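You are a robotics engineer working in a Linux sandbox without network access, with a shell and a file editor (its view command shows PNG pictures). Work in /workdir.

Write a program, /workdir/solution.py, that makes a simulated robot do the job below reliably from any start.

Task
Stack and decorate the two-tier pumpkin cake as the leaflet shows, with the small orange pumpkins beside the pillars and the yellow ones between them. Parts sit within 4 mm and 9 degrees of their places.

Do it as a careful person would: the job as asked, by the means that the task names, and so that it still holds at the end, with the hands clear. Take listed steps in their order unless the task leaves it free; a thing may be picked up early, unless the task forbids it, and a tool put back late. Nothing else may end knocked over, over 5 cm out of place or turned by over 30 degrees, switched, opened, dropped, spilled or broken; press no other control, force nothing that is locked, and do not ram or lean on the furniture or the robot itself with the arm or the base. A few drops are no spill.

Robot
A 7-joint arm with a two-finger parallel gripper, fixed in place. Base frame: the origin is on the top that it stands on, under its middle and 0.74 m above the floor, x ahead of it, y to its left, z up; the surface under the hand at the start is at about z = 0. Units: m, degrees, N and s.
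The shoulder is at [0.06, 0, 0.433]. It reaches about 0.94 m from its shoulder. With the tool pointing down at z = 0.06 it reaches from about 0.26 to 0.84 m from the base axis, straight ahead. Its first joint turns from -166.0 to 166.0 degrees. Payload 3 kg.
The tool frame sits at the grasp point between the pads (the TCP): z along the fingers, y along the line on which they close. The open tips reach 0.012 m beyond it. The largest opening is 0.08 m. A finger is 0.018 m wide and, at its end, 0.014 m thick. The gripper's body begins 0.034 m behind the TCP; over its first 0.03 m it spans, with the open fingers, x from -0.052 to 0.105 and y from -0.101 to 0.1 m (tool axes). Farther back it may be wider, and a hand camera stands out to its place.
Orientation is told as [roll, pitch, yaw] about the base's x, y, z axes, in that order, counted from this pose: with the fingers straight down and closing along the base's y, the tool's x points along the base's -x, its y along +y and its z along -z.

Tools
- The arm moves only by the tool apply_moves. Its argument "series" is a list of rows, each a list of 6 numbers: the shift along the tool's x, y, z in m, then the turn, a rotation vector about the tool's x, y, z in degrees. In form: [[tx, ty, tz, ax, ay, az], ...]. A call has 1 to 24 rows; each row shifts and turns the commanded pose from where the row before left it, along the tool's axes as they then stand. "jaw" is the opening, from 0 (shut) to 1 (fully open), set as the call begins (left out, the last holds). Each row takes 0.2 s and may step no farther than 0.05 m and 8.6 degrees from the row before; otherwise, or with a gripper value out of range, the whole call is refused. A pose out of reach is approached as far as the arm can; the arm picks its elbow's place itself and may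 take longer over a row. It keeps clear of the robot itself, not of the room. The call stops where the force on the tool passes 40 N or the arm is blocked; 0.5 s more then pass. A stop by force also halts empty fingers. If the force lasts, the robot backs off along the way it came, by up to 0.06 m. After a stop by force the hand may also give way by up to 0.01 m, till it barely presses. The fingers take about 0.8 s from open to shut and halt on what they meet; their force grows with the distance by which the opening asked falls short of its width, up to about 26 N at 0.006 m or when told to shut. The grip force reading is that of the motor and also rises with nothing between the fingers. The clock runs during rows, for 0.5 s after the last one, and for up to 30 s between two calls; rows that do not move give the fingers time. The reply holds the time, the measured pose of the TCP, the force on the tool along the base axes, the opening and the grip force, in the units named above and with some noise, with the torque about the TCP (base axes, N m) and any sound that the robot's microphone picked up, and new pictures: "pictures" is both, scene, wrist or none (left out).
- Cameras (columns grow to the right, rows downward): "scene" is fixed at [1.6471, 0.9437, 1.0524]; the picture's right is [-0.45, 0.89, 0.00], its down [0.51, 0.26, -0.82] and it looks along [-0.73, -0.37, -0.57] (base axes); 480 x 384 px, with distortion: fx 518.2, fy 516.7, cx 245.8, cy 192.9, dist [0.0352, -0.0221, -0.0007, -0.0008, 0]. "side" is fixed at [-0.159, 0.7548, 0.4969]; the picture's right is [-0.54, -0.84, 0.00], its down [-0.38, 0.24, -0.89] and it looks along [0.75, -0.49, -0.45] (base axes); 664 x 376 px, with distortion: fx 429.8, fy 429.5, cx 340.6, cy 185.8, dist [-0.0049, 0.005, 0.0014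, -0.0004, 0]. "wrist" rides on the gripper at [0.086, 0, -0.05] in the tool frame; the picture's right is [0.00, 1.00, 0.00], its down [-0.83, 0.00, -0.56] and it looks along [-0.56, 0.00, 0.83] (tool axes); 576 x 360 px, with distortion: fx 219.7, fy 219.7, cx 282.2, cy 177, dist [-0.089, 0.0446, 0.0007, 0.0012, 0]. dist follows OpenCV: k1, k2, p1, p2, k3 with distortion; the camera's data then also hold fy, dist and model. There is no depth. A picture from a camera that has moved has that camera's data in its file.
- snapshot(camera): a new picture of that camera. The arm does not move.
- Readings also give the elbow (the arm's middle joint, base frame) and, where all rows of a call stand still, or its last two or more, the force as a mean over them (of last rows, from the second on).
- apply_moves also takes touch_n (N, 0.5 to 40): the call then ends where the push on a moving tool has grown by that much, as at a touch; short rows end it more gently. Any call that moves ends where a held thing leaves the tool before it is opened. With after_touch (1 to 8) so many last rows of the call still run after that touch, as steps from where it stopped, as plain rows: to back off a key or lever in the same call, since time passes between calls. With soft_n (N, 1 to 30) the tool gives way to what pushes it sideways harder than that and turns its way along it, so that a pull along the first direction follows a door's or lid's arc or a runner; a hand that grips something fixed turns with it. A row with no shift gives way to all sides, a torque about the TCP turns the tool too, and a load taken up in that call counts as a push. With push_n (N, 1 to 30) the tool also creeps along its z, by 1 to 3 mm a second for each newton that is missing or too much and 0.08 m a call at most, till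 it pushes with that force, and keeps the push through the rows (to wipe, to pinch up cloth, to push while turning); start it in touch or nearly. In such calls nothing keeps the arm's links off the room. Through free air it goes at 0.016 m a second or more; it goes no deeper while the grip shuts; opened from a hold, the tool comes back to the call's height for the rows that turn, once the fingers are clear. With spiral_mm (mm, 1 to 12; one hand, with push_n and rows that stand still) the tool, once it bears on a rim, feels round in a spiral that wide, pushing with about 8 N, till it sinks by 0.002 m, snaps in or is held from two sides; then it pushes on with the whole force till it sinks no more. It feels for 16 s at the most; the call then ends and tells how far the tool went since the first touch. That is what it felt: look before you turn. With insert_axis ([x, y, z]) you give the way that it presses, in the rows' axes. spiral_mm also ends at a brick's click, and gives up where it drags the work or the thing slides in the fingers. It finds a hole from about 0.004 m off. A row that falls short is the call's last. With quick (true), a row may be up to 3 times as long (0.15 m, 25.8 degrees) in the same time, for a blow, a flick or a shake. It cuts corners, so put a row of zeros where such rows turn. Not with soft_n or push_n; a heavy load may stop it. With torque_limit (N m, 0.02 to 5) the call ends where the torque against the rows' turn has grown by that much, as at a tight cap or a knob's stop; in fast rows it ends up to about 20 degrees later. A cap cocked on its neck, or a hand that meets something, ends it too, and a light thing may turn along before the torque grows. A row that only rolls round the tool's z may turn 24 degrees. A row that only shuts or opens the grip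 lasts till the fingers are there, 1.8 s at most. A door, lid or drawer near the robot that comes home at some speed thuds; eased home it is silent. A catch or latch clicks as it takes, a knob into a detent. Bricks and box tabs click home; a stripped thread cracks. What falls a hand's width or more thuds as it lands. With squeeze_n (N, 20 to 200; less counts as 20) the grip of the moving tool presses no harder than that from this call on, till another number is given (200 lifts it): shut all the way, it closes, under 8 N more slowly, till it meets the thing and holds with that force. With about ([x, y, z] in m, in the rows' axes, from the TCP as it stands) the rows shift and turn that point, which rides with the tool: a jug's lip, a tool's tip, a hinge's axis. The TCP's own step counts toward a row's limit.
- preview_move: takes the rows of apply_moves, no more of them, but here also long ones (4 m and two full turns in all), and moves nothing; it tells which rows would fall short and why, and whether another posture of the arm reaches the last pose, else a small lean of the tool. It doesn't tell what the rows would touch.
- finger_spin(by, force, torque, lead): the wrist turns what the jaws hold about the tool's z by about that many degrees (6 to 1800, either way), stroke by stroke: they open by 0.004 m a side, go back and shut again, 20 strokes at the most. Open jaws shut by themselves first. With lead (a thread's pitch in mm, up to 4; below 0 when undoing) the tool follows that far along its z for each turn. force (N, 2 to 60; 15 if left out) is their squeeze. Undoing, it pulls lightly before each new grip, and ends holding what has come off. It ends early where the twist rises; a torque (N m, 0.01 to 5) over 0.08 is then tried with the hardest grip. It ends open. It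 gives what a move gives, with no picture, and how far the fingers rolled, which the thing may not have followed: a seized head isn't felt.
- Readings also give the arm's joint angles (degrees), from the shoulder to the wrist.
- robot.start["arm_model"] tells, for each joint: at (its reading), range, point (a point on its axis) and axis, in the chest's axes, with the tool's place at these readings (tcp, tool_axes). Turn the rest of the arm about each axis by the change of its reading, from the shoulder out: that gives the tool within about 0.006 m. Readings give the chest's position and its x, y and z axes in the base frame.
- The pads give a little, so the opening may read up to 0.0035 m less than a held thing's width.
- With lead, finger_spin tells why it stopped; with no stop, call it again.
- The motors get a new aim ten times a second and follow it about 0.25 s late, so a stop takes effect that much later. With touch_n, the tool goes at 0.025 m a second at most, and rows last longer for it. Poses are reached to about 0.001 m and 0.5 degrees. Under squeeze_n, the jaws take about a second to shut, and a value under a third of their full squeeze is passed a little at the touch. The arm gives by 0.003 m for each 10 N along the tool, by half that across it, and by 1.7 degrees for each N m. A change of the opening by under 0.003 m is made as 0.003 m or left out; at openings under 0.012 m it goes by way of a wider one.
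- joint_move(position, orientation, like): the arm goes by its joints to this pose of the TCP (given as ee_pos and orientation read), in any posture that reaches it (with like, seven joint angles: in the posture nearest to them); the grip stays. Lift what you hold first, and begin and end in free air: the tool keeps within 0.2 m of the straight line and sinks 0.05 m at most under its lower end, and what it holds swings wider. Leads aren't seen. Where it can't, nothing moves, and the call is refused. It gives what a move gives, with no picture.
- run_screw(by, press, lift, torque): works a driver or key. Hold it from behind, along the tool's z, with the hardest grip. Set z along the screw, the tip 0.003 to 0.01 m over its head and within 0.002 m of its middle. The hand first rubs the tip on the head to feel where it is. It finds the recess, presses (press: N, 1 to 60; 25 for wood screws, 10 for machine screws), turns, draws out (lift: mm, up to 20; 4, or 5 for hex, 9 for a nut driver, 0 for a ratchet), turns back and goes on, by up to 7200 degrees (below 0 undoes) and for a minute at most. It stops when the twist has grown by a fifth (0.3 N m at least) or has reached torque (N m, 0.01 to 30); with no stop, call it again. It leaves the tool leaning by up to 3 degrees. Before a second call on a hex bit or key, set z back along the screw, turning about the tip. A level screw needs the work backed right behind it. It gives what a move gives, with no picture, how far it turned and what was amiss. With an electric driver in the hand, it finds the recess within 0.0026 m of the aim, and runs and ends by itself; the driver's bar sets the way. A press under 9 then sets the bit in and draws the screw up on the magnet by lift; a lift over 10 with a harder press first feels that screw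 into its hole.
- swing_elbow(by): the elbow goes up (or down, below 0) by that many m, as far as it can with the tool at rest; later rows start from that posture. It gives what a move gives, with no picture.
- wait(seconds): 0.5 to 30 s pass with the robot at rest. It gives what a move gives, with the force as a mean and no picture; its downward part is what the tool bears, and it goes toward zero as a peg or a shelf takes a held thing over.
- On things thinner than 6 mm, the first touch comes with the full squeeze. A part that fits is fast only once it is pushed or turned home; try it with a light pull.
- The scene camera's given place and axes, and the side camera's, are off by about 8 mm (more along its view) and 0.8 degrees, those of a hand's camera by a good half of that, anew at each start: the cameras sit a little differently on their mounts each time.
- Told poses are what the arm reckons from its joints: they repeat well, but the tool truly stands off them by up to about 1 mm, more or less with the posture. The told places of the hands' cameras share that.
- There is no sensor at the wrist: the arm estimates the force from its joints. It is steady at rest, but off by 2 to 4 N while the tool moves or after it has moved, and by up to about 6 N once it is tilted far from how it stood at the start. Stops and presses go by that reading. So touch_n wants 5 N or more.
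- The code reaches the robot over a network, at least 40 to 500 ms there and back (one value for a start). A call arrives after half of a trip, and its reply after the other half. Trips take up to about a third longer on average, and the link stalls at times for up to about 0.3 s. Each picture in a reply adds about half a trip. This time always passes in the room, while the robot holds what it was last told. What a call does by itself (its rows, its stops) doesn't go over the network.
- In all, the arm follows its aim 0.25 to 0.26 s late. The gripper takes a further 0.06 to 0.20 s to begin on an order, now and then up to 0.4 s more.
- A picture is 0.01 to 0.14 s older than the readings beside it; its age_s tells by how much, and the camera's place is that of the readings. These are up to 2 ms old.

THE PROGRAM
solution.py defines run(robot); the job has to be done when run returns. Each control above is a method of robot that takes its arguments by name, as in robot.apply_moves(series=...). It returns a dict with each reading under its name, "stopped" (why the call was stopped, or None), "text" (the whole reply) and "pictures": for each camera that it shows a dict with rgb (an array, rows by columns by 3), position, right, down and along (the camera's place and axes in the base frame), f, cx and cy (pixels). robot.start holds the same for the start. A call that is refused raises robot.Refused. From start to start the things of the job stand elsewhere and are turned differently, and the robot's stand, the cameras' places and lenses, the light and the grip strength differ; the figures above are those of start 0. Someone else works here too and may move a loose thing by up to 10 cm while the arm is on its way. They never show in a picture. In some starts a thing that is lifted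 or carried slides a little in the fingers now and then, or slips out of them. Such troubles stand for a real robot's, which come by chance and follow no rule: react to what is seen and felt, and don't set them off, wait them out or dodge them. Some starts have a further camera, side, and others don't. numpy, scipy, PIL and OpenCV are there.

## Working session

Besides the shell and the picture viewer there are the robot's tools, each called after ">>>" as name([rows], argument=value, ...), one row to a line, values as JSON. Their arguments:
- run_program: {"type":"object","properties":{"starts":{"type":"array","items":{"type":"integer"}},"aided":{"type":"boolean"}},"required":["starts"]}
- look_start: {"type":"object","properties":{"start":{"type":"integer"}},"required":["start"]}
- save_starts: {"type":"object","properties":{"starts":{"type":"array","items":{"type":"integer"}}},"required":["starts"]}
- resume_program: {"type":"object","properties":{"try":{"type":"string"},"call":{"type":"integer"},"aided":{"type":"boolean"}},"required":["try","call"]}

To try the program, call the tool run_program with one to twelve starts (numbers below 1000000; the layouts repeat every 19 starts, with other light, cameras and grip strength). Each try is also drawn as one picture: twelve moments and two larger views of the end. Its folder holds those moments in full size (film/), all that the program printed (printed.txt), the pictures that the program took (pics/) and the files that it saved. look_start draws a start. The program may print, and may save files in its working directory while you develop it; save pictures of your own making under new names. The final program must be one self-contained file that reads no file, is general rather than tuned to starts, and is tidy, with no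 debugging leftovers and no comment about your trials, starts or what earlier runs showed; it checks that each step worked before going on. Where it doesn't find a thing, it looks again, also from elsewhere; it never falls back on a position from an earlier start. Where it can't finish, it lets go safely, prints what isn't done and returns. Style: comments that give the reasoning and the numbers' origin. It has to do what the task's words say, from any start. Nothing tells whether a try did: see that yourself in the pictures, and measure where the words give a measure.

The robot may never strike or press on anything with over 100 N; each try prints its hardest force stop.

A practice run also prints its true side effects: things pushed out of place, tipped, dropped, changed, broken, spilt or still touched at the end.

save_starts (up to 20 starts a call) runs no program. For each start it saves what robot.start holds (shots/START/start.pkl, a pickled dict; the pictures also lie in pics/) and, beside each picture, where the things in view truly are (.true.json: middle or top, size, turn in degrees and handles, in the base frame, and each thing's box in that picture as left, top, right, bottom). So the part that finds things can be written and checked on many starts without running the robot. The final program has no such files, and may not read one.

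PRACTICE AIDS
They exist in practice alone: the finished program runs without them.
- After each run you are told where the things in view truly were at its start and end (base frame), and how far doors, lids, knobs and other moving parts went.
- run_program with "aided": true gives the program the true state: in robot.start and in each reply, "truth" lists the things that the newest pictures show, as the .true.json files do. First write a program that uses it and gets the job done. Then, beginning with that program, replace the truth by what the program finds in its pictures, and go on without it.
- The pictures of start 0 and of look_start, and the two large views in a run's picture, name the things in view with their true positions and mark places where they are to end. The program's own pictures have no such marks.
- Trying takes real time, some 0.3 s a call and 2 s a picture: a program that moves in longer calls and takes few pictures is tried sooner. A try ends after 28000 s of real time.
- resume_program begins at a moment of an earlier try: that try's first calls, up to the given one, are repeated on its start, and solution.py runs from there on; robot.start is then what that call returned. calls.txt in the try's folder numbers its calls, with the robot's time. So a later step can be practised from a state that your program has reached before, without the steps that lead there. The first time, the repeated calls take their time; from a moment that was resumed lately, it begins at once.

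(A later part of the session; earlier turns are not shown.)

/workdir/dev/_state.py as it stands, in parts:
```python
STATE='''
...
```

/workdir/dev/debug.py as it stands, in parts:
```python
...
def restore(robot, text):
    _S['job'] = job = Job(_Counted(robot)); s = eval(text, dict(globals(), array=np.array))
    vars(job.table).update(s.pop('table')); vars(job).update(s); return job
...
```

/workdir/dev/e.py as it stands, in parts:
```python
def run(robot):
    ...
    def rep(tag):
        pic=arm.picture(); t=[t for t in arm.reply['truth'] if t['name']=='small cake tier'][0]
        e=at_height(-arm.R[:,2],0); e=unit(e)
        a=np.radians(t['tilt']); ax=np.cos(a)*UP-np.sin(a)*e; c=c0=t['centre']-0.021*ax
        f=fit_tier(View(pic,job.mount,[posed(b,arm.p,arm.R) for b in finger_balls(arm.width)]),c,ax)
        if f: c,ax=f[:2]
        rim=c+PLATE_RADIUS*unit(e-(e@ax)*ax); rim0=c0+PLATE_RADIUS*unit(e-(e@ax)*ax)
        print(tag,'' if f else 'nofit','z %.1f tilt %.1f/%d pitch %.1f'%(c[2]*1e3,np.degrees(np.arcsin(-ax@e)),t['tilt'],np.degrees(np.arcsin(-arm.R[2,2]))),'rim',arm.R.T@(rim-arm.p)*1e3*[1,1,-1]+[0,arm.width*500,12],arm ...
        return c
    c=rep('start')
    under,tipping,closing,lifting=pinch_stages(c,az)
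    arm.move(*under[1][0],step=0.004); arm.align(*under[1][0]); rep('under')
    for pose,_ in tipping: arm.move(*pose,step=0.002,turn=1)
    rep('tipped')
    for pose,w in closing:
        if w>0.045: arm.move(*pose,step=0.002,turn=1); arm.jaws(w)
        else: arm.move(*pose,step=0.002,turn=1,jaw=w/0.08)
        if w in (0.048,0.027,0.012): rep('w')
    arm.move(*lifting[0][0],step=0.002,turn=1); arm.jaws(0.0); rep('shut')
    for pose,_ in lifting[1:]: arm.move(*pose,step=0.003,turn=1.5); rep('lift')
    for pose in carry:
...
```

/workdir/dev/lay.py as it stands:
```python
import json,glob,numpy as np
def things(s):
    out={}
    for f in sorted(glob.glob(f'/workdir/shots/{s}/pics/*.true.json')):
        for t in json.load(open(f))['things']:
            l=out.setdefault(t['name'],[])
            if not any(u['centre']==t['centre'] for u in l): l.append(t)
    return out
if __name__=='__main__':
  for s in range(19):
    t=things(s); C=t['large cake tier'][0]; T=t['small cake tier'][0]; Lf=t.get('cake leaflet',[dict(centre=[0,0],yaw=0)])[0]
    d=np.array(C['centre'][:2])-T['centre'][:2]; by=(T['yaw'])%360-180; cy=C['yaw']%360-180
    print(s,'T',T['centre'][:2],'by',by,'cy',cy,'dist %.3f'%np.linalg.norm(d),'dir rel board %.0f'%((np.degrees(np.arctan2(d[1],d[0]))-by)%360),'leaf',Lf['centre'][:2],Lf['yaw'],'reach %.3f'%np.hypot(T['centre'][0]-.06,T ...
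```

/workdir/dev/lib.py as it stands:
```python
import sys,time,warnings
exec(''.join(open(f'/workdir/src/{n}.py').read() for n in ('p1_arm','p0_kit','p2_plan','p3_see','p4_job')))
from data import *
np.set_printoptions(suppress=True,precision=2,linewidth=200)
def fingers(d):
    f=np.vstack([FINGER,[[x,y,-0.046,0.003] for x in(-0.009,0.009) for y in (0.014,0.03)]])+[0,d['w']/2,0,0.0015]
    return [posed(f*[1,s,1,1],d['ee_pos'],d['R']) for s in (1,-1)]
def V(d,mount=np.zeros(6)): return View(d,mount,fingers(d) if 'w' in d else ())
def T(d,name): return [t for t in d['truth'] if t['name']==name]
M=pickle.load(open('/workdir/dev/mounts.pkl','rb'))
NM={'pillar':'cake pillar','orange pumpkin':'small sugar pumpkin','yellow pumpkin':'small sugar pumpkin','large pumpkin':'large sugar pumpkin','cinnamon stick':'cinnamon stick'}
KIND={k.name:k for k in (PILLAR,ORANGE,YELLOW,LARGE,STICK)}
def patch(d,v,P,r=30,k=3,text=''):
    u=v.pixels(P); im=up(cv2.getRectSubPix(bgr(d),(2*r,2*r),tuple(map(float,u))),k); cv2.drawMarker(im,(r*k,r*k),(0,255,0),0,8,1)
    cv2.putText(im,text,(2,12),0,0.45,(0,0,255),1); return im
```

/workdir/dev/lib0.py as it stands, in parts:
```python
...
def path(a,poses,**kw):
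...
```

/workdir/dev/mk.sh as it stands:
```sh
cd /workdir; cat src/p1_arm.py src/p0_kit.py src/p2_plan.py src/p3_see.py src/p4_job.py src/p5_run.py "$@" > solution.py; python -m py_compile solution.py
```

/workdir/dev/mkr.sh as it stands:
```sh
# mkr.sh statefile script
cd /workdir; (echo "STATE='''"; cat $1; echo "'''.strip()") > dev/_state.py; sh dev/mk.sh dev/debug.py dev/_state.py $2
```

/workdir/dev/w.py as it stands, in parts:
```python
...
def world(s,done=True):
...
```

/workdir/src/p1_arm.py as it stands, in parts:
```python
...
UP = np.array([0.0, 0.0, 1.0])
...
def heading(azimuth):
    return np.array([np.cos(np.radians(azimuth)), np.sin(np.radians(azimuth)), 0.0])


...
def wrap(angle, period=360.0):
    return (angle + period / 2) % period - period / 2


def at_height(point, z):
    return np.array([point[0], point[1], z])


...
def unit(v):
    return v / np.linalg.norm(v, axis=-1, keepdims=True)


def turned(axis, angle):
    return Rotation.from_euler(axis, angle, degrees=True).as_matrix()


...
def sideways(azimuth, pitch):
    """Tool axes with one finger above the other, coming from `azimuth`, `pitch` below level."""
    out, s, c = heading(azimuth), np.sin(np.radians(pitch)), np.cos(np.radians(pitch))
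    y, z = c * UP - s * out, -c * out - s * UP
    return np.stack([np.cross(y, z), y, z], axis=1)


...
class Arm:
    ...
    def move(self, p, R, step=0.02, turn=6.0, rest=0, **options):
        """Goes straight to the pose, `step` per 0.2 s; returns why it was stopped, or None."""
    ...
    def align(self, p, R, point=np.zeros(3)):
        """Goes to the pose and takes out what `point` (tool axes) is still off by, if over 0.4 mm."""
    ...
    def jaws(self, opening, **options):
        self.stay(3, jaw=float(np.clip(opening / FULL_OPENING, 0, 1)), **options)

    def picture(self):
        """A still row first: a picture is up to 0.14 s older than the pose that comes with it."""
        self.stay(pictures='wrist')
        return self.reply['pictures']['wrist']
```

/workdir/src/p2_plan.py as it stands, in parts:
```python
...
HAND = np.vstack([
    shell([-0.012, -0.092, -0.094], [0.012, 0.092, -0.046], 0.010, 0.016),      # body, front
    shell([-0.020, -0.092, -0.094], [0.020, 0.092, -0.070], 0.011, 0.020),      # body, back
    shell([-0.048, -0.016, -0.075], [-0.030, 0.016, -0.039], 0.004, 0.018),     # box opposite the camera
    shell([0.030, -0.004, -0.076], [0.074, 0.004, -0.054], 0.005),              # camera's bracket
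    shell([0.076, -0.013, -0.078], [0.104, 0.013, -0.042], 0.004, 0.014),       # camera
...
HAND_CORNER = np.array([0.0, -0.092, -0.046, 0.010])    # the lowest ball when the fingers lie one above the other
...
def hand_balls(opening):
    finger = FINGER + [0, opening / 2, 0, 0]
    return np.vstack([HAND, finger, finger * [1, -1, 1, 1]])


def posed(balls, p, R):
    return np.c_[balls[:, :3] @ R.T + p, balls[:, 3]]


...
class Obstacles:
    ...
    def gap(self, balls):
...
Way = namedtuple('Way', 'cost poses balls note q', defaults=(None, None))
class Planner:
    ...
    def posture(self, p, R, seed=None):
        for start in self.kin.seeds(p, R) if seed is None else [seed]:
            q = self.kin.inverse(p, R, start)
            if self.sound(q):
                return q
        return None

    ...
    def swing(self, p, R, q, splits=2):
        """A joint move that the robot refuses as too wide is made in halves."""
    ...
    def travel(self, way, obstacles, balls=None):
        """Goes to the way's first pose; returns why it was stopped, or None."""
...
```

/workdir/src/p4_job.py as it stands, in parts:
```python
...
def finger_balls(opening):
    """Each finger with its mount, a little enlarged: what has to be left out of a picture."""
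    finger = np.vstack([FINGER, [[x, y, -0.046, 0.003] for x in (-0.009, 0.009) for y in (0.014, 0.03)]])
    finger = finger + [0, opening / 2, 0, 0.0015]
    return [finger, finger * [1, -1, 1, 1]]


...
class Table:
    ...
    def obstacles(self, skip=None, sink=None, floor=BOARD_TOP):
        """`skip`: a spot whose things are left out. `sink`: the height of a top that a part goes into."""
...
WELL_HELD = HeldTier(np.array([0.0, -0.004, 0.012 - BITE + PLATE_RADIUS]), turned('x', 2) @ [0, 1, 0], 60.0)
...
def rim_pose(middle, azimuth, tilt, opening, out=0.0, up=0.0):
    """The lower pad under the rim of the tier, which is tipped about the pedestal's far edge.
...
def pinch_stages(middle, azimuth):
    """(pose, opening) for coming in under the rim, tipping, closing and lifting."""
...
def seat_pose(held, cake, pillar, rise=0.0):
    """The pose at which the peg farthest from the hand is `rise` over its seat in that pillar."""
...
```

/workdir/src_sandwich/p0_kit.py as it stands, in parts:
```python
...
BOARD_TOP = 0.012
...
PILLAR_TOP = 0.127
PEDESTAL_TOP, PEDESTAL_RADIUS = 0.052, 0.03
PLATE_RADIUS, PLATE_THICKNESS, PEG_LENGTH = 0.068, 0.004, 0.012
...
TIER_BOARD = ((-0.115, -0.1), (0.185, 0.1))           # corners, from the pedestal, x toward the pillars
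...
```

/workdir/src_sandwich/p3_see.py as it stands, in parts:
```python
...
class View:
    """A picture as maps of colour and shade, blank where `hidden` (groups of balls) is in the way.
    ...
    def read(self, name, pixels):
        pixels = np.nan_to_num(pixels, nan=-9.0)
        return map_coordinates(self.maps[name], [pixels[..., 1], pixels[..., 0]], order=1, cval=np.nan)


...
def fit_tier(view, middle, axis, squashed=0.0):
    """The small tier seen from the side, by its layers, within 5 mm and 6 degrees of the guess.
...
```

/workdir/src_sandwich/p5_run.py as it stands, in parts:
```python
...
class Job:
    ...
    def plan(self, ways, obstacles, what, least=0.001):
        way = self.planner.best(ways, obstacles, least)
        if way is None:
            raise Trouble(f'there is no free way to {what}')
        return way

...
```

>>> resume_program(try="092_start5", call=242, aided=true)

```text
start 5: the program ran to its end; ended at 512 s after 59 calls; force stops 0; side effects: none; picture: runs/113_start5/film.png
truly, at the start (base frame, m): cake pillar middle [0.706, 0.359, 0.07], turned -179.0 degrees; cake pillar middle [0.771, 0.36, 0.07], turned -179.0 degrees; cake pillar middle [0.836, 0.362, 0.07], turned -179.0 degrees; small sugar pumpkin middle [0.221, 0.42, 0.036], turned -168.0 degrees; small sugar pumpkin middle [0.157, 0.407, 0.036], turned -168.0 degrees; small sugar pumpkin middle [0.17, 0.343, 0.036], turned -168.0 degrees; small sugar pumpkin middle [0.234, 0.356, 0.036], turned -168.0 degrees; small sugar pumpkin middle [0.093, 0.394, 0.036], turned -168.0 degrees; small sugar pumpkin middle [0.106, 0.33, 0.036], turned -168.0 degrees; small cake tier middle [0.775, 0.211, 0.073], turned -179.0 degrees; large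 sugar pumpkin middle [0.228, 0.258, 0.041], turned -168.0 degrees; cinnamon stick middle [0.145, 0.241, 0.032], turned -168.0 degrees; decoration board middle [0.179, 0.299, 0.017], turned -168.0 degrees; large cake tier middle [0.465, 0.255, 0.039], turned 180.0 degrees
truly, at the end (base frame, m): cake pillar middle [0.426, 0.277, 0.07], turned -77.0 degrees; cake pillar middle [0.464, 0.209, 0.07], turned -113.0 degrees; cake pillar middle [0.504, 0.277, 0.07], turned -105.0 degrees; small sugar pumpkin middle [0.395, 0.296, 0.08], turned -170.0 degrees; small sugar pumpkin middle [0.536, 0.214, 0.08], turned 127.0 degrees; small sugar pumpkin middle [0.535, 0.295, 0.08], turned 131.0 degrees; small sugar pumpkin middle [0.395, 0.215, 0.08], turned 161.0 degrees; small sugar pumpkin middle [0.465, 0.174, 0.08], turned 41.0 degrees; small sugar pumpkin middle [0.465, 0.335, 0.08], turned -134.0 degrees; small cake tier middle [0.788, 0.218, 0.073], turned -178.0 degrees; large sugar pumpkin middle [0.228, 0.258, 0.041], turned -168.0 degrees; cinnamon stick middle [0.145, 0.241, 0.032], turned -168.0 degrees; large cake tier middle [0.465, 0.255, 0.039], turned 180.0 degrees; cake leaflet middle [0.494, -0.033, 0.133], turned 177.0 degrees; tier board middle [0.774, 0.246, 0.026], turned -179.0 degrees; decoration board middle [0.179, 0.299, 0.017], turned -168.0 degrees
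az 213.11923768079697 [ 13.   37.7  -0.  109.8 146.1  33.2 -70.3]
start  z 52.5 tilt -0.3/0 pitch 27.6 rim [ 0.7 10.  -1. ] [ 0.6 10.4 -2.9] roll -0.1 [ 1.1 -1.3 -0.1] 0.0798 0.2 -179.0
under  z 52.7 tilt -0.3/0 pitch 26.5 rim [ 0.9  2.1 13.9] [ 0.6  2.3 12.1] roll 0.3 [ 1.2 -1.3  0.1] 0.0798 0.1 -179.0
tipped  z 58.0 tilt 16.0/16 pitch 15.2 rim [0.1 0.6 4.5] [-1.   0.6  3.8] roll -1.5 [ 1.7  0.3 -0.6] 0.0798 0.2 -180.0
w  z 52.5 tilt -0.4/0 pitch 15.2 rim [ -0.3 -22.8  -5.3] [ -1.1 -23.1  -6.2] roll 0.0 [ 1.3 -0.8  0.7] 0.0478 0.1 -178.0
w  z 52.6 tilt -0.2/0 pitch 23.0 rim [ -0.5 -19.6  -8.9] [ -1.2 -19.8  -9.9] roll 0.4 [1.9 0.4 0.4] 0.0268 0.0 -178.0
w  z 51.6 tilt 0.3/0 pitch 28.0 rim [ -1.1 -17.8 -11.4] [ -1.6 -17.3 -11.4] roll -0.5 [ 2.5  0.1 -0.5] 0.0117 0.0 -178.0
shut  z 51.8 tilt 0.0/0 pitch 29.8 rim [ -0.9 -20.6 -11.4] [ -1.3 -20.3 -11.7] roll -0.1 [ 1.2 -0.6  1. ] 0.0 16.6 -178.0
lift  z 51.8 tilt -0.0/0 pitch 23.5 rim [ -1.  -32.3 -10.9] [ -1.4 -32.  -11. ] roll -0.4 [ 1.4 -0.4 -0.5] 0.0 16.7 -178.0
lift  z 52.2 tilt -0.2/0 pitch 13.5 rim [ -0.4 -47.7  -7.2] [ -1.2 -47.7  -8. ] roll -0.1 [ 0.6  0.  -0.7] 0.0 16.3 -178.0
lift  z 52.7 tilt -0.5/0 pitch 7.1 rim [ -0.3 -67.7  -4.6] [ -1.2 -68.2  -5.7] roll 0.2 [ 0.3 -0.2 -0.8] 0.0 16.3 -178.0
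lift  z 52.1 tilt -0.3/0 pitch 7.1 rim [  -0.7 -146.2  -15.3] [  -1.  -146.2  -16.1] roll 0.5 [ 0.1 -0.4 -0.5] 0.0 16.7 -178.0
carried nofit z 52.0 tilt 0.0/0 pitch 7.1 rim [-124.2 -263.7  284.8] [-124.2 -263.7  284.8] roll 0.1 [-0.2 -0.9  0.2] 0.0 16.2 -178.0
over nofit z 52.0 tilt 0.0/0 pitch 7.1 rim [-124.4 -211.   292.2] [-124.4 -211.   292.2] roll 0.1 [-1.2 -1.8 -1.7] 0.0 16.5 -178.0
wait nofit z 52.0 tilt 0.0/0 pitch 7.1 rim [-124.4 -211.   292.2] [-124.4 -211.   292.2] roll 0.1 [-1.2 -1.7 -1.7] 0.0 16.3 -178.0
```

```bash
cd /workdir; python3 - <<'E'
s=open('dev/e.py').read()
i=s.index("    for pose,_ in tipping")
open('dev/e1.py','w').write(s[:i])
open('dev/e.py','w').write(s[:i]+'''    for t in (0,2,4,6,8,10,11,12,13,14,15):
        arm.move(*rim_pose(c,az,t,0.08),step=0.001,turn=0.7); rep('t%d'%t)
        if t in (8,12): robot.wait(seconds=6); rep('wait')
''')
E
sh dev/mkr.sh runs/092_start5/state242_take_tier.txt dev/e.py
```

```text
(no output)
```

>>> resume_program(try="092_start5", call=242, aided=true)

```text
start 5: the program ran to its end; ended at 475 s after 35 calls; force stops 0; side effects: none; picture: runs/114_start5/film.png
truly, at the start (base frame, m): cake pillar middle [0.706, 0.359, 0.07], turned -179.0 degrees; cake pillar middle [0.771, 0.36, 0.07], turned -179.0 degrees; cake pillar middle [0.836, 0.362, 0.07], turned -179.0 degrees; small sugar pumpkin middle [0.221, 0.42, 0.036], turned -168.0 degrees; small sugar pumpkin middle [0.157, 0.407, 0.036], turned -168.0 degrees; small sugar pumpkin middle [0.17, 0.343, 0.036], turned -168.0 degrees; small sugar pumpkin middle [0.234, 0.356, 0.036], turned -168.0 degrees; small sugar pumpkin middle [0.093, 0.394, 0.036], turned -168.0 degrees; small sugar pumpkin middle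 [0.106, 0.33, 0.036], turned -168.0 degrees; small cake tier middle [0.775, 0.211, 0.073], turned -179.0 degrees; large sugar pumpkin middle [0.228, 0.258, 0.041], turned -168.0 degrees; cinnamon stick middle [0.145, 0.241, 0.032], turned -168.0 degrees; decoration board middle [0.179, 0.299, 0.017], turned -168.0 degrees; large cake tier middle [0.465, 0.255, 0.039], turned 180.0 degrees
truly, at the end (base frame, m): cake pillar middle [0.426, 0.277, 0.07], turned -77.0 degrees; cake pillar middle [0.464, 0.209, 0.07], turned -113.0 degrees; cake pillar middle [0.504, 0.277, 0.07], turned -105.0 degrees; small sugar pumpkin middle [0.395, 0.296, 0.08], turned -170.0 degrees; small sugar pumpkin middle [0.536, 0.214, 0.08], turned 127.0 degrees; small sugar pumpkin middle [0.535, 0.295, 0.08], turned 131.0 degrees; small sugar pumpkin middle [0.395, 0.215, 0.08], turned 161.0 degrees; small sugar pumpkin middle [0.465, 0.174, 0.08], turned 41.0 degrees; small sugar pumpkin middle [0.465, 0.335, 0.08], turned -134.0 degrees; small cake tier middle [0.793, 0.211, 0.076], turned -154.0 degrees; large sugar pumpkin middle [0.228, 0.258, 0.041], turned -168.0 degrees; cinnamon stick middle [0.145, 0.241, 0.032], turned -168.0 degrees; tier board middle [0.774, 0.246, 0.026], turned -179.0 degrees; large cake tier middle [0.465, 0.255, 0.039], turned 180.0 degrees; cake leaflet middle [0.494, -0.033, 0.133], turned 177.0 degrees
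az 213.14448984880954 [ 13.   37.7  -0.  109.8 146.1  33.2 -70.3]
start  z 52.4 tilt -0.1/0 pitch 27.5 rim [-0.2 10.1 -0.9] [-0.3 10.4 -2.5] roll -0.0 [ 1.2 -0.5  1.6] 0.0798 0.1 -179.0
under  z 52.5 tilt -0.1/0 pitch 26.5 rim [ 0.5  1.8 13.8] [ 0.3  2.2 12.1] roll -0.1 [ 0.6 -1.3 -1.5] 0.0798 0.0 -179.0
t0  z 52.4 tilt 0.1/0 pitch 24.9 rim [-0.  -0.2 12.9] [-0.1  0.2 11.2] roll 0.3 [ 2.3 -1.4 -0.7] 0.0798 0.7 -179.0
t2  z 53.2 tilt 1.6/2 pitch 21.6 rim [ 0.8  0.1 12. ] [ 0.3  0.5 10.3] roll -0.3 [ 0.9 -0.8 -0.8] 0.0798 0.0 -178.0
t4  z 54.2 tilt 3.3/4 pitch 18.2 rim [0.5 0.3 9.7] [-0.1  0.5  8.6] roll -0.0 [ 2.4 -1.5 -0.9] 0.0798 0.5 -178.0
t6  z 54.9 tilt 5.9/6 pitch 14.9 rim [0.2 0.7 7.6] [-0.   0.2  6.3] roll -0.3 [ 0.2  0.1 -0.3] 0.0798 0.1 -179.0
t8  z 55.1 tilt 8.2/8 pitch 11.4 rim [0.2 0.3 6. ] [-0.1  0.6  5.3] roll -0.8 [ 2.7 -0.6  0.1] 0.0798 0.0 -179.0
wait  z 55.2 tilt 8.1/8 pitch 11.4 rim [0.4 0.3 6.1] [-0.1  0.4  5.4] roll -0.7 [ 2.7 -0.4  0.1] 0.0798 0.0 -179.0
t10  z 56.3 tilt 10.5/10 pitch 10.1 rim [0.6 0.5 4.8] [-0.2  0.8  3.2] roll -0.3 [ 1.  -0.7 -0.4] 0.0798 0.8 -179.0
t11  z 56.1 tilt 11.3/11 pitch 11.0 rim [0.8 0.2 4. ] [0.4 0.8 2.6] roll -0.1 [ 0.7 -0.5 -0.7] 0.0798 0.2 -179.0
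t12  z 56.7 tilt 12.5/13 pitch 11.8 rim [-0.2  0.6  3.7] [-1.4  0.7  2.9] roll -1.0 [ 1.2 -0.6 -0.6] 0.0798 0.2 -179.0
wait  z 56.7 tilt 12.5/13 pitch 11.8 rim [-0.3  0.6  3.5] [-1.4  0.6  2.9] roll -1.0 [ 1.3 -0.5 -0.6] 0.0798 0.0 -179.0
t13  z 55.1 tilt 8.3/11 pitch 12.7 rim [-9.3 -6.5  0.1] [-11.4  -6.2   0.3] roll -6.7 [ 0.9 -1.1 -0.5] 0.0798 0.0 -154.0
t14  z 54.8 tilt 8.1/11 pitch 14.0 rim [-8.7 -8.5 -0.5] [-10.9  -7.9  -0.3] roll -7.1 [1.3 0.  0.2] 0.0798 0.1 -154.0
t15  z 55.1 tilt 8.3/11 pitch 14.9 rim [-8.8 -9.4  0.4] [-10.9  -9.1   0.3] roll -7.0 [0.7 0.3 1. ] 0.0798 0.1 -154.0
```

```bash
cd /workdir; python3 - <<'E'
s=open('dev/e1.py').read().replace("    under,tipping,closing,lifting=pinch_stages(c,az)\n    arm.move(*under[1][0],step=0.004); arm.align(*under[1][0]); rep('under')\n","")
s=s.replace("'z %.1f tilt","'s %.1f z %.1f tilt").replace("%(c[2]*1e3,np.deg","%(-(c-table.tier)@e*1e3,c[2]*1e3,np.deg").replace(",arm.R.T@(rim0-arm.p)*1e3*[1,1,-1]+[0,arm.width*500,12]","")
open('dev/e1.py','w').write(s)
open('dev/e.py','w').write(s+'''    def P(c,t,pitch,b=0.016,down=0.0):
        lever=0.098+(c-table.tier)@e; a=np.radians(t); R=sideways(az,pitch)
        return at_height(c,PEDESTAL_TOP+lever*np.sin(a)-down)+(0.068+lever*(np.cos(a)-1))*e+R@[0,0.04,b-0.012],R
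    for name,n,p1 in (('fast const',2,27),('fast rot',3,12),('slow const',18,27)):
        arm.move(*P(c,0,28,down=0.003),step=0.004); arm.move(*P(c,0,27),step=0.004); rep('under')
        p,R=P(c,10,p1); d=np.linalg.norm(p-arm.p)
        arm.move(p,R,step=d/n+1e-4,turn=8); rep(name)
        arm.move(*P(c,0,28,down=0.003),step=d/n+1e-3,turn=8); c=rep('down')
''')
E
sh dev/mkr.sh runs/092_start5/state242_take_tier.txt dev/e.py
```

```text
(no output)
```

>>> resume_program(try="092_start5", call=242, aided=true)

```text
start 5: the program ran to its end; ended at 457 s after 28 calls; force stops 0; side effects: none; picture: runs/115_start5/film.png
truly, at the start (base frame, m): cake pillar middle [0.706, 0.359, 0.07], turned -179.0 degrees; cake pillar middle [0.771, 0.36, 0.07], turned -179.0 degrees; cake pillar middle [0.836, 0.362, 0.07], turned -179.0 degrees; small sugar pumpkin middle [0.221, 0.42, 0.036], turned -168.0 degrees; small sugar pumpkin middle [0.157, 0.407, 0.036], turned -168.0 degrees; small sugar pumpkin middle [0.17, 0.343, 0.036], turned -168.0 degrees; small sugar pumpkin middle [0.234, 0.356, 0.036], turned -168.0 degrees; small sugar pumpkin middle [0.093, 0.394, 0.036], turned -168.0 degrees; small sugar pumpkin middle [0.106, 0.33, 0.036], turned -168.0 degrees; small cake tier middle [0.775, 0.211, 0.073], turned -179.0 degrees; large sugar pumpkin middle [0.228, 0.258, 0.041], turned -168.0 degrees; cinnamon stick middle [0.145, 0.241, 0.032], turned -168.0 degrees; decoration board middle [0.179, 0.299, 0.017], turned -168.0 degrees; large cake tier middle [0.465, 0.255, 0.039], turned 180.0 degrees
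truly, at the end (base frame, m): cake pillar middle [0.426, 0.277, 0.07], turned -77.0 degrees; cake pillar middle [0.464, 0.209, 0.07], turned -113.0 degrees; cake pillar middle [0.504, 0.277, 0.07], turned -105.0 degrees; small sugar pumpkin middle [0.395, 0.296, 0.08], turned -170.0 degrees; small sugar pumpkin middle [0.536, 0.214, 0.08], turned 127.0 degrees; small sugar pumpkin middle [0.535, 0.295, 0.08], turned 131.0 degrees; small sugar pumpkin middle [0.395, 0.215, 0.08], turned 161.0 degrees; small sugar pumpkin middle [0.465, 0.174, 0.08], turned 41.0 degrees; small sugar pumpkin middle [0.465, 0.335, 0.08], turned -134.0 degrees; small cake tier middle [0.782, 0.215, 0.073], turned -179.0 degrees; large sugar pumpkin middle [0.228, 0.258, 0.041], turned -168.0 degrees; cinnamon stick middle [0.145, 0.241, 0.032], turned -168.0 degrees; tier board middle [0.774, 0.246, 0.026], turned -179.0 degrees; large cake tier middle [0.465, 0.255, 0.039], turned 180.0 degrees; cake leaflet middle [0.494, -0.033, 0.133], turned 177.0 degrees
az 213.13519524994518 [ 13.   37.7  -0.  109.8 146.1  33.2 -70.3]
start  s -0.3 z 52.4 tilt -0.2/0 pitch 27.4 rim [-0.1 10.1 -0.3] roll 0.0 [ 1.1 -0.1  1.2] 0.0798 0.0 -179.0
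under  s -0.3 z 52.3 tilt -0.1/0 pitch 27.1 rim [-0.6  0.4 16. ] roll -0.1 [ 0.9 -0.6  0.6] 0.0798 0.1 -179.0
fast const  s 1.3 z 57.1 tilt 9.5/10 pitch 27.0 rim [ 0.1 -0.3 13.8] roll 1.4 [ 1.9 -0.7 -1.5] 0.0798 0.7 -179.0
down  s 2.2 z 52.5 tilt -0.2/0 pitch 27.9 rim [-0.5  4.2 14.5] roll 0.2 [ 0.9 -0.1  0.5] 0.0798 0.1 -178.0
under  s 2.1 z 52.3 tilt -0.2/0 pitch 26.9 rim [ 0.3  0.2 15.9] roll 0.1 [ 0.6 -0.3  0.7] 0.0798 0.0 -178.0
fast rot  s 4.4 z 56.7 tilt 10.1/10 pitch 12.0 rim [ 0.3  0.3 12.9] roll -0.5 [ 1.5 -0.5 -1.4] 0.0798 0.3 -179.0
down  s 5.5 z 52.5 tilt -0.2/0 pitch 27.7 rim [-0.   4.4 14.5] roll 0.1 [ 1.  -0.8  1.3] 0.0798 0.0 -179.0
under  s 5.4 z 52.3 tilt -0.1/0 pitch 27.2 rim [-0.6 -0.1 15.6] roll -0.0 [ 1.2  0.2 -0.5] 0.0798 0.1 -179.0
slow const  s 7.2 z 56.1 tilt 9.6/10 pitch 27.2 rim [-0.6  0.1 13.5] roll -0.9 [ 0.8 -0.3 -1.9] 0.0798 0.1 -179.0
down  s 8.0 z 52.4 tilt -0.2/0 pitch 27.7 rim [-0.5  3.8 14.4] roll 0.1 [ 1.4 -0.3  0.6] 0.0798 0.1 -179.0
```

```bash
cd /workdir; python3 - <<'E'
s=open('dev/e1.py').read().replace("        return c\n","        _S['rim']=rim; _S['tilt']=np.degrees(np.arcsin(-ax@e)); return c\n")
open('dev/e1.py','w').write(s)
open('dev/e.py','w').write(s+'''    def Q(rim,w,b,least):
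        for pitch in np.arange(least,45,0.25):
            R=sideways(az,pitch); p=rim+R@[0,w/2,b-0.012]
            if p[2]+R[2]@HAND_CORNER[:3]-HAND_CORNER[3]>BOARD_TOP+0.0015: break
        return p,R
    rim=at_height(c,PEDESTAL_TOP)+0.068*e
    arm.move(*Q(rim-0.002*UP,0.08,0.018,0),step=0.005); rep('under')
    a=np.radians(15); rim=rim+0.098*(np.sin(a)*UP+(np.cos(a)-1)*e)
    arm.move(*Q(rim,0.08,0.018,18),step=0.007,turn=8); rep('tipped')
    rim=at_height(_S['rim'],rim[2]+np.radians(15.5-_S['tilt'])*0.093)
    B=0.015
    arm.move(*Q(rim,0.08,B,18),step=0.007,turn=8); rep('drawn')
    for w in (0.068,0.056,0.047):
        arm.move(*Q(rim,w,B,18),step=0.007,turn=8); arm.jaws(w)
    rep('w')
    for w in (0.040,0.033,0.026,0.019,0.012):
        arm.move(*Q(rim,w,B,18),step=0.007,turn=8,jaw=w/0.08); rep('w')
    arm.move(*Q(rim,0.007,B,18),step=0.007,turn=8,jaw=0.0); arm.jaws(0.0); rep('shut')
    for up in (0.011,0.023,0.04,0.12):
        arm.move(*Q(rim+up*UP-0.003*e,0.004,B,7),step=0.004,turn=2); rep('lift')
    for pose in carry:
        q=job.planner.posture(*pose,arm.q); arm.swing(*pose,q)
    rep('carried')
    arm.move(*seat_pose(WELL_HELD._replace(offset=wrap(az-table.board.yaw-60,120)),table.cake,pillar,0.08)); rep('over')
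    robot.wait(seconds=10); rep('wait')
''')
E
sh dev/mkr.sh runs/092_start5/state242_take_tier.txt dev/e.py
```

```text
(no output)
```

>>> resume_program(try="092_start5", call=242, aided=true)

```text
start 5: the program ran to its end; ended at 502 s after 54 calls; force stops 0; side effects: none; picture: runs/116_start5/film.png
truly, at the start (base frame, m): cake pillar middle [0.706, 0.359, 0.07], turned -179.0 degrees; cake pillar middle [0.771, 0.36, 0.07], turned -179.0 degrees; cake pillar middle [0.836, 0.362, 0.07], turned -179.0 degrees; small sugar pumpkin middle [0.221, 0.42, 0.036], turned -168.0 degrees; small sugar pumpkin middle [0.157, 0.407, 0.036], turned -168.0 degrees; small sugar pumpkin middle [0.17, 0.343, 0.036], turned -168.0 degrees; small sugar pumpkin middle [0.234, 0.356, 0.036], turned -168.0 degrees; small sugar pumpkin middle [0.093, 0.394, 0.036], turned -168.0 degrees; small sugar pumpkin middle [0.106, 0.33, 0.036], turned -168.0 degrees; small cake tier middle [0.775, 0.211, 0.073], turned -179.0 degrees; large sugar pumpkin middle [0.228, 0.258, 0.041], turned -168.0 degrees; cinnamon stick middle [0.145, 0.241, 0.032], turned -168.0 degrees; decoration board middle [0.179, 0.299, 0.017], turned -168.0 degrees; large cake tier middle [0.465, 0.255, 0.039], turned 180.0 degrees
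truly, at the end (base frame, m): cake pillar middle [0.426, 0.277, 0.07], turned -77.0 degrees; cake pillar middle [0.464, 0.209, 0.07], turned -113.0 degrees; cake pillar middle [0.504, 0.277, 0.07], turned -105.0 degrees; small sugar pumpkin middle [0.395, 0.296, 0.08], turned -170.0 degrees; small sugar pumpkin middle [0.536, 0.214, 0.08], turned 127.0 degrees; small sugar pumpkin middle [0.535, 0.295, 0.08], turned 131.0 degrees; small sugar pumpkin middle [0.395, 0.215, 0.08], turned 161.0 degrees; small sugar pumpkin middle [0.465, 0.174, 0.08], turned 41.0 degrees; small sugar pumpkin middle [0.465, 0.335, 0.08], turned -134.0 degrees; small cake tier middle [0.79, 0.219, 0.073], turned -180.0 degrees; large sugar pumpkin middle [0.228, 0.258, 0.041], turned -168.0 degrees; cinnamon stick middle [0.145, 0.241, 0.032], turned -168.0 degrees; large cake tier middle [0.465, 0.255, 0.039], turned 180.0 degrees; cake leaflet middle [0.494, -0.033, 0.133], turned 177.0 degrees; tier board middle [0.774, 0.246, 0.026], turned -179.0 degrees; decoration board middle [0.179, 0.299, 0.017], turned -168.0 degrees
az 213.13287970944356 [ 13.   37.7  -0.  109.8 146.1  33.2 -70.3]
start  s -0.5 z 52.4 tilt -0.1/0 pitch 27.3 rim [-0.2  9.8 -0.4] roll -0.1 [0.9 0.9 0.6] 0.0798 0.1 -179.0
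under  s -0.4 z 52.1 tilt -0.1/0 pitch 28.9 rim [-0.5  1.6 18.6] roll 0.1 [ 1.3 -0.1  0.6] 0.0798 0.1 -179.0
tipped  s 3.1 z 59.4 tilt 15.2/15 pitch 17.9 rim [-0.5  0.4 15.2] roll -1.3 [ 1.4 -1.2 -1.1] 0.0798 0.1 -179.0
drawn  s 3.2 z 59.5 tilt 15.7/16 pitch 17.9 rim [-0.5  0.4 14.9] roll -1.4 [ 1.6 -0.8 -0.5] 0.0798 0.2 -179.0
w  s 6.7 z 58.4 tilt 15.8/16 pitch 17.9 rim [-0.8  0.5 10.9] roll -1.5 [ 0.8 -1.4  0.3] 0.0473 0.2 -180.0
w  s 7.6 z 58.4 tilt 15.8/16 pitch 18.7 rim [-0.9  0.5 10.1] roll -1.3 [ 1.4 -0.4  0.2] 0.0403 0.1 -180.0
w  s 9.3 z 57.9 tilt 15.5/15 pitch 21.7 rim [-0.9  0.3  7.7] roll -1.2 [0.7 0.  0.3] 0.0333 0.0 -180.0
w  s 13.7 z 56.4 tilt 14.6/15 pitch 24.4 rim [-1.2  0.8  3.1] roll -1.4 [ 1.8 -0.9  0.2] 0.0265 0.1 -180.0
w  s 17.0 z 52.5 tilt -0.1/0 pitch 26.6 rim [ -0.9 -18.   -7.9] roll 0.1 [ 2.1 -0.3  1.2] 0.0185 0.1 -180.0
w  s 17.3 z 52.7 tilt -0.3/0 pitch 28.9 rim [ -0.9 -17.3  -8.4] roll 0.5 [ 0.8 -0.5  1.1] 0.0114 0.0 -180.0
shut  s 17.0 z 52.3 tilt -0.2/0 pitch 30.7 rim [ -0.6 -19.9  -8.4] roll -0.1 [1.5 0.2 1. ] 0.0 16.3 -180.0
lift  s 18.2 z 51.6 tilt 0.0/0 pitch 23.6 rim [ -0.8 -32.5  -9.5] roll -0.3 [2.4 0.6 0. ] 0.0 16.2 -180.0
lift  s 17.2 z 51.8 tilt -0.0/0 pitch 13.8 rim [ -1.4 -48.3  -5.6] roll -0.4 [ 1.6 -0.8 -0.6] 0.0 16.6 -180.0
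lift  s 16.7 z 52.4 tilt -0.4/0 pitch 7.0 rim [ -1.4 -67.   -1.7] roll 0.3 [ 1.  -1.  -0.8] 0.0 16.7 -180.0
lift  s 16.7 z 53.4 tilt -0.8/0 pitch 7.0 rim [  -0.8 -145.8  -12.1] roll 0.7 [ 1.9  0.1 -1.1] 0.0 16.7 -180.0
carried nofit s -10.2 z 52.0 tilt 0.0/0 pitch 7.1 rim [-126.1 -263.6  287.2] roll 0.1 [ 0.1 -0.8 -1.4] 0.0 16.3 -180.0
over nofit s -10.2 z 52.0 tilt 0.0/0 pitch 7.1 rim [-126.7 -210.4  293.4] roll 0.1 [-0.8 -1.5 -0.2] 0.0 15.9 -180.0
wait nofit s -10.2 z 52.0 tilt 0.0/0 pitch 7.1 rim [-126.7 -210.4  293.4] roll 0.1 [-0.9 -1.5 -0.2] 0.0 16.6 -180.0
```

```bash
cd /workdir; cat > dev/t.py <<'E'
import sys; sys.path.insert(0,'/workdir/dev')
from w import *
def obs(w):
    ob=w.obstacles(skip=w.board.middle,floor=0.0); (x0,y0),(x1,y1)=TIER_BOARD; A=turned('z',w.board.yaw)
    ob.boxes.append((w.board.middle+A@[(x0+x1)/2,0,0],A,np.array([(x1-x0)/2,y1,BOARD_TOP])))
    ob.drums=np.vstack([ob.drums,[*w.cake.middle[:2],0.125,0,0.004]]); return ob
def Q(ob,rim,az,w,b,least):
    for pitch in np.arange(least,45,0.5):
        R=sideways(az,pitch); p=rim+R@[0,w/2,b-0.012]
        if ob.gap(posed(HAND,p,R))>0.002: return p,R,pitch
    return p,R,99
if __name__=='__main__':
 for sh,tilt in ((-0.003,10),(0.006,10)):
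  print('shift',sh,'phi 108..144 step 3')
  for s in range(19):
    w,pl=world(s); ob=obs(w); line=[]
    for phi in range(108,145,3):
        az=w.board.yaw+phi; e=heading(az); a=np.radians(tilt); L=0.098+sh
        rim=at_height(w.tier,PEDESTAL_TOP+L*np.sin(a))+(L*np.cos(a)-0.03)*e; bs=[];ps=[]
        for o in (0.032,0.024,0.016,0.008):
            p,R,pitch=Q(ob,rim,az,o,0.014,tilt); d=np.radians(pitch-tilt); bs.append((21-(o*1e3+14)*np.sin(d))/np.cos(d) if pitch<50 else 0); ps.append((p,R))
        if min(bs)<=0: line.append('   . '); continue
        ok=pl.posture(*ps[0]) is not None and pl.posture(*ps[-1]) is not None
        line.append('%4.1f'%min(bs)+(' ' if ok else 'x'))
    print('%2d'%s,*line)
E
python3 dev/t.py
```

```text
shift -0.003 phi 108..144 step 3
 0 12.8x 12.8x 12.8x 12.5   9.8   7.9   6.4   6.0   6.0   6.0   6.0   6.0   4.8 
 1 12.8  12.8  12.8  12.5   9.8   7.9   6.4   6.0   6.0   6.0   6.0   6.0   6.0 
 2    .     .     .     .   9.8x  7.9x  6.4   6.0   6.0   6.0   6.0   6.0   6.0 
 3 12.8x 12.8x 12.8x 12.5   9.8   7.9   6.4   6.0   6.0   6.0   6.0   6.0   6.0 
 4 12.8x 12.8x 12.8x 12.5x  9.8x  7.9   6.4   6.0   6.0   6.0   6.0   6.0   6.0 
 5 12.8x 12.8x 12.8x 12.5   9.8   7.9   6.4   6.0   6.0   6.0   6.0   6.0   6.0 
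 6 12.8x 12.8x 12.8x 12.5x  9.8   7.9   6.4   6.0   6.0   6.0   6.0   6.0   6.0 
 7 12.8x 12.8  12.8  12.5   9.8   7.9   6.4   6.0   6.0   6.0   6.0   4.5   2.9 
 8    .     .     .     .   9.8x  7.9x  6.4x  6.0   6.0   6.0   6.0   6.0   6.0 
 9    .     .  12.8x 12.5x  9.8   7.9   6.4   6.0   6.0   6.0   6.0   6.0   6.0 
10    .     .     .     .     .   7.9x  6.4x  6.0x  6.0   6.0   6.0   6.0   6.0 
11 12.8x 12.8  12.8  12.5   9.8   7.9   6.4   6.0   6.0   6.0   6.0   6.0   6.0 
12 12.8x 12.8x 12.8x 12.5   9.8   7.9   6.4   6.0   6.0   6.0   6.0   6.0   6.0 
13    .     .     .     .     .   7.9x  6.4   6.0   6.0   6.0   6.0   6.0   6.0 
14 12.8  12.8  12.8  12.5   9.8   7.9   6.4   6.0   6.0   6.0   6.0   6.0   6.0 
15 12.8  12.8  12.8  12.5   9.8   7.9   6.4   6.0   6.0   6.0   6.0   6.0   6.0 
16 12.8x 12.8x 12.8x 12.5   9.8   7.9   6.4   6.0   6.0   6.0   6.0   6.0   6.0 
17 12.8  12.8  12.8  12.5   9.8   7.9   6.4   6.0   6.0   6.0   6.0   6.0   6.0 
18 12.8x 12.8x 12.8x 12.5x  9.8   7.9   6.4   6.0   6.0   6.0   6.0   6.0   6.0 
shift 0.006 phi 108..144 step 3
 0 13.4x 13.4x 13.4x 13.4  13.4  12.1   9.4   7.5   6.8   6.8   5.2   4.1   3.3 
 1 13.4  13.4  13.4  13.4  13.4  12.1   9.4   7.5   6.8   6.8   6.8   6.8   6.8 
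 2    .     .     .     .  13.4x 12.1x  9.4x  7.5   6.8   6.8   6.8   6.8   6.8 
 3 13.4x 13.4x 13.4x 13.4  13.4  12.1   9.4   7.5   6.8   6.8   6.8   6.0   4.5 
 4 12.1x 13.4x 13.4x 13.4x 13.4x 12.1   9.4   7.5   6.8   6.8   6.8   6.8   6.8 
 5 13.4x 13.4x 13.4x 13.4  13.4  12.1   9.4   7.5   6.8   6.8   6.8   6.4   4.8 
 6 13.4x 13.4x 13.4x 13.4x 13.4  12.1   9.4   7.5   6.8   6.8   6.8   6.8   6.8 
 7 13.4x 13.4  13.4  13.4  13.4  12.1   9.4   7.5   6.8   6.4   4.8   3.3   1.7 
 8    .     .     .     .  13.4x 12.1x  9.4x  7.5   6.8   6.8   6.8   6.8   6.8 
 9    .     .     .  13.4x 13.4  12.1   9.4   7.5   6.8   6.8   6.8   6.8   6.8 
10    .     .     .     .     .     .   9.4x  7.5x  6.8   6.8   6.8   6.8   6.8 
11 13.4x 13.4  13.4  13.4  13.4  12.1   9.4   7.5   6.8   6.8   6.8   6.8   6.8 
12 13.4x 13.4x 13.4x 13.4  13.4  12.1   9.4   7.5   6.8   6.8   6.8   6.8   6.8 
13    .     .     .     .     .  12.1x  9.4   7.5   6.8   6.8   6.8   6.8   6.8 
14 13.4  13.4  13.4  12.5  10.6   8.7   7.5   6.8   6.8   6.8   6.8   6.8   6.8 
15 13.4  13.4  13.4  13.4  13.4  12.1   9.4   7.5   6.8   6.8   6.8   6.8   6.8 
16 13.4x 13.4x 13.4x 13.4  13.4  12.1   9.4   7.5   6.8   6.8   6.8   6.8   6.8 
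17 13.4  13.4  13.4  13.4  13.4  12.1   9.4   7.5   6.8   6.8   6.8   6.8   6.8 
18 13.4x 13.4x 13.4x 13.4x 13.4  12.1   9.4   7.5   6.8   6.8   6.8   6.8   6.8 
```

```bash
cd /workdir; ls runs/092_start2/state2[6-9]* runs/092_start2/state3*| tr '\n' ' '; cat > dev/e2.py <<'E'
def reporter(job,base):
    arm=job.arm
    def rep(tag):
        pic=arm.picture(); t=[t for t in arm.reply['truth'] if t['name']=='small cake tier'][0]
        e=unit(at_height(-arm.R[:,2],0))
        a=np.radians(t['tilt']); ax=np.cos(a)*UP-np.sin(a)*e; c=c0=t['centre']-0.021*ax
        f=fit_tier(View(pic,job.mount,[posed(b,arm.p,arm.R) for b in finger_balls(arm.width)]),c,ax)
        if f: c,ax=f[:2]
        rim=c+PLATE_RADIUS*unit(e-(e@ax)*ax); rim0=c0+PLATE_RADIUS*unit(e-(e@ax)*ax)
        print(tag,'' if f else 'nofit','s %.1f z %.1f tilt %.1f/%d pitch %.1f'%(-(c-base)@e*1e3,c[2]*1e3,np.degrees(np.arcsin(-ax@e)),t['tilt'],np.degrees(np.arcsin(-arm.R[2,2]))),'rim',arm.R.T@(rim-arm.p)*1e3*[1,1,-1]+[0,arm.width*500,12],'/%.1f'%(12-(arm.R.T@(rim0-arm.p))[2]*1e3),'Fz',arm.force[2],'%.1f'%(arm.width*1e3),arm.squeeze)
        _S['rim']=rim; _S['tilt']=np.degrees(np.arcsin(-ax@e)); return c
    return rep
E
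cat dev/e2.py > dev/e.py; cat >> dev/e.py <<'E'
def run(robot):
    job=restore(robot,STATE); arm,table=job.arm,job.table; c=at_height(table.cake.middle,PILLAR_TOP); rep=reporter(job,c)
    az=90; e=heading(az); R=sideways(az,6)
    def P(b,w,up=0): return c+0.068*e+up*UP+R@[0,w/2,b-0.012],R
    arm.jaws(0.016,squeeze_n=20)
    way=job.plan([Way(0,[P(-0.02,0.016,0.06)],[hand_balls(0.016)])],table.obstacles(),'x'); job.travel(way)
    arm.move(*P(-0.01,0.016,-0.005)); c=at_height(rep('before'),PILLAR_TOP)
    for b in (0.014,0.012,0.010,0.008,0.007,0.006):
        arm.align(*P(b,0.016,-0.005)); arm.jaws(0.0); rep('b%d'%(b*1e3))
        arm.move(*P(b,0.004,0.018),step=0.003); rep(' up')
        if _S['tilt']<16: arm.move(*P(b,0.004,0.03),step=0.003); robot.wait(seconds=3); rep(' up2')
        arm.move(*P(b,0.004,0.001),step=0.002,touch_n=10); arm.jaws(0.016); arm.move(*P(b,0.016,-0.005))
    rep('end')
E
n=$(ls runs/092_start2/state*_add_part.txt | tail -2 | head -1); echo $n; sh dev/mkr.sh $n dev/e.py
```

```text
runs/092_start2/state267_sight_held_tier.txt runs/092_start2/state270_sight_held_tier.txt runs/092_start2/state285_add_part.txt runs/092_start2/state293_set_in.txt runs/092_start2/state308_add_part.txt runs/092_start2/state317_set_in.txt runs/092_start2/state285_add_part.txt
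```

>>> resume_program(try="092_start2", call=285, aided=true)

```text
start 2: the program ran to its end; ended at 591 s after 82 calls; force stops 0; side effects: cake upper broken; picture: runs/117_start2/film.png
truly, at the start (base frame, m): cake pillar middle [0.682, 0.393, 0.07], turned 175.0 degrees; cake pillar middle [0.747, 0.386, 0.07], turned 175.0 degrees; cake pillar middle [0.812, 0.38, 0.07], turned 175.0 degrees; small sugar pumpkin middle [0.234, 0.394, 0.036], turned -177.0 degrees; small sugar pumpkin middle [0.169, 0.39, 0.036], turned -177.0 degrees; small sugar pumpkin middle [0.173, 0.325, 0.036], turned -177.0 degrees; small sugar pumpkin middle [0.238, 0.329, 0.036], turned -177.0 degrees; small sugar pumpkin middle [0.104, 0.386, 0.036], turned -177.0 degrees; small sugar pumpkin middle [0.108, 0.322, 0.036], turned -177.0 degrees; small cake tier middle [0.733, 0.237, 0.073], turned 175.0 degrees; large sugar pumpkin middle [0.218, 0.233, 0.041], turned -177.0 degrees; cinnamon stick middle [0.134, 0.228, 0.032], turned -177.0 degrees; cake leaflet middle [0.403, -0.033, 0.133], turned 173.0 degrees; large cake tier middle [0.465, 0.255, 0.039], turned -180.0 degrees
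truly, at the end (base frame, m): cake pillar middle [0.504, 0.278, 0.07], turned -146.0 degrees; cake pillar middle [0.426, 0.277, 0.07], turned -94.0 degrees; cake pillar middle [0.465, 0.21, 0.07], turned -97.0 degrees; small sugar pumpkin middle [0.535, 0.295, 0.08], turned 108.0 degrees; small sugar pumpkin middle [0.465, 0.335, 0.08], turned -167.0 degrees; small sugar pumpkin middle [0.465, 0.174, 0.08], turned -12.0 degrees; small sugar pumpkin middle [0.394, 0.214, 0.08], turned 154.0 degrees; small sugar pumpkin middle [0.394, 0.296, 0.08], turned -136.0 degrees; small sugar pumpkin middle [0.535, 0.215, 0.08], turned 34.0 degrees; small cake tier middle [0.465, 0.255, 0.146], turned 180.0 degrees; large sugar pumpkin middle [0.218, 0.233, 0.041], turned -177.0 degrees; cinnamon stick middle [0.134, 0.228, 0.032], turned -177.0 degrees; large cake tier middle [0.465, 0.255, 0.039], turned 180.0 degrees; tier board middle [0.736, 0.272, 0.026], turned 175.0 degrees; decoration board middle [0.176, 0.28, 0.017], turned -177.0 degrees; cake leaflet middle [0.403, -0.033, 0.133], turned 173.0 degrees
before  s -0.5 z 127.7 tilt 0.1/0 pitch 5.9 rim [-0.1  5.6 -9. ] /-8.9 Fz 3.4 15.6 0.1
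b14 nofit s -1.0 z 127.0 tilt 1.0/1 pitch 5.6 rim [-0.5 -0.5 15.3] /15.3 Fz 4.3 3.1 17.8
 up nofit s -2.1 z 137.2 tilt 7.0/7 pitch 6.2 rim [ 0.1 -0.5 15.8] /15.8 Fz -1.5 2.0 18.6
 up2 nofit s -2.1 z 149.2 tilt 7.0/7 pitch 6.2 rim [-0.  -0.6 15.4] /15.4 Fz 0.6 2.0 18.9
b12 nofit s 0.4 z 127.0 tilt 0.0/0 pitch 5.6 rim [-0.3 -1.  12.2] /12.2 Fz 3.9 3.1 19.8
 up nofit s -1.5 z 134.2 tilt 8.0/8 pitch 6.1 rim [-0.4 -1.4 13. ] /13.0 Fz 0.7 2.0 18.0
 up2 nofit s -1.5 z 147.2 tilt 8.0/8 pitch 6.1 rim [-0.4 -1.1 12.6] /12.6 Fz -0.3 2.0 17.8
b10 nofit s 0.0 z 127.0 tilt 1.0/1 pitch 5.7 rim [-0.5 -1.1 10. ] /10.0 Fz 2.5 2.7 18.7
 up nofit s -1.9 z 134.3 tilt 9.0/9 pitch 6.1 rim [-0.8 -0.8 10.7] /10.7 Fz 0.2 2.0 17.9
 up2 nofit s -2.6 z 145.4 tilt 11.0/11 pitch 6.1 rim [-0.2  0.5 10.6] /10.6 Fz 0.1 2.4 19.4
b8 nofit s 0.0 z 126.0 tilt 1.0/1 pitch 5.6 rim [-0.8 -0.9  7.6] /7.6 Fz 4.4 2.7 19.2
 up nofit s -0.9 z 133.3 tilt 9.0/9 pitch 6.3 rim [-1.4 -0.9  7.5] /7.5 Fz 1.5 2.0 18.5
 up2 nofit s -3.4 z 138.8 tilt 16.0/16 pitch 6.3 rim [-1.2  0.3  7.6] /7.6 Fz -0.8 2.0 19.6
b7 nofit s 0.7 z 126.0 tilt 2.0/2 pitch 5.9 rim [-1.3 -0.8  6.9] /6.9 Fz 3.6 2.4 18.9
 up nofit s -1.2 z 133.3 tilt 10.0/10 pitch 5.9 rim [-1.  -0.7  7.4] /7.4 Fz 0.2 2.0 18.2
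 up2 nofit s -2.7 z 138.9 tilt 17.0/17 pitch 5.9 rim [-0.8  0.6  7.1] /7.1 Fz 1.3 2.0 18.2
b6 nofit s 0.7 z 126.0 tilt 2.0/2 pitch 5.6 rim [-0.9 -0.4  5.4] /5.4 Fz 2.8 2.0 18.6
 up nofit s -1.2 z 133.3 tilt 10.0/10 pitch 5.9 rim [-0.9 -0.9  4.8] /4.8 Fz 0.7 2.0 18.7
 up2 nofit s -2.4 z 138.8 tilt 16.0/16 pitch 5.9 rim [-0.8 -0.3  4.7] /4.7 Fz 0.6 1.7 18.2
end nofit s 0.0 z 125.0 tilt 1.0/1 pitch 6.1 rim [-0.1  3.8  5. ] /5.0 Fz 4.8 16.3 0.0
```

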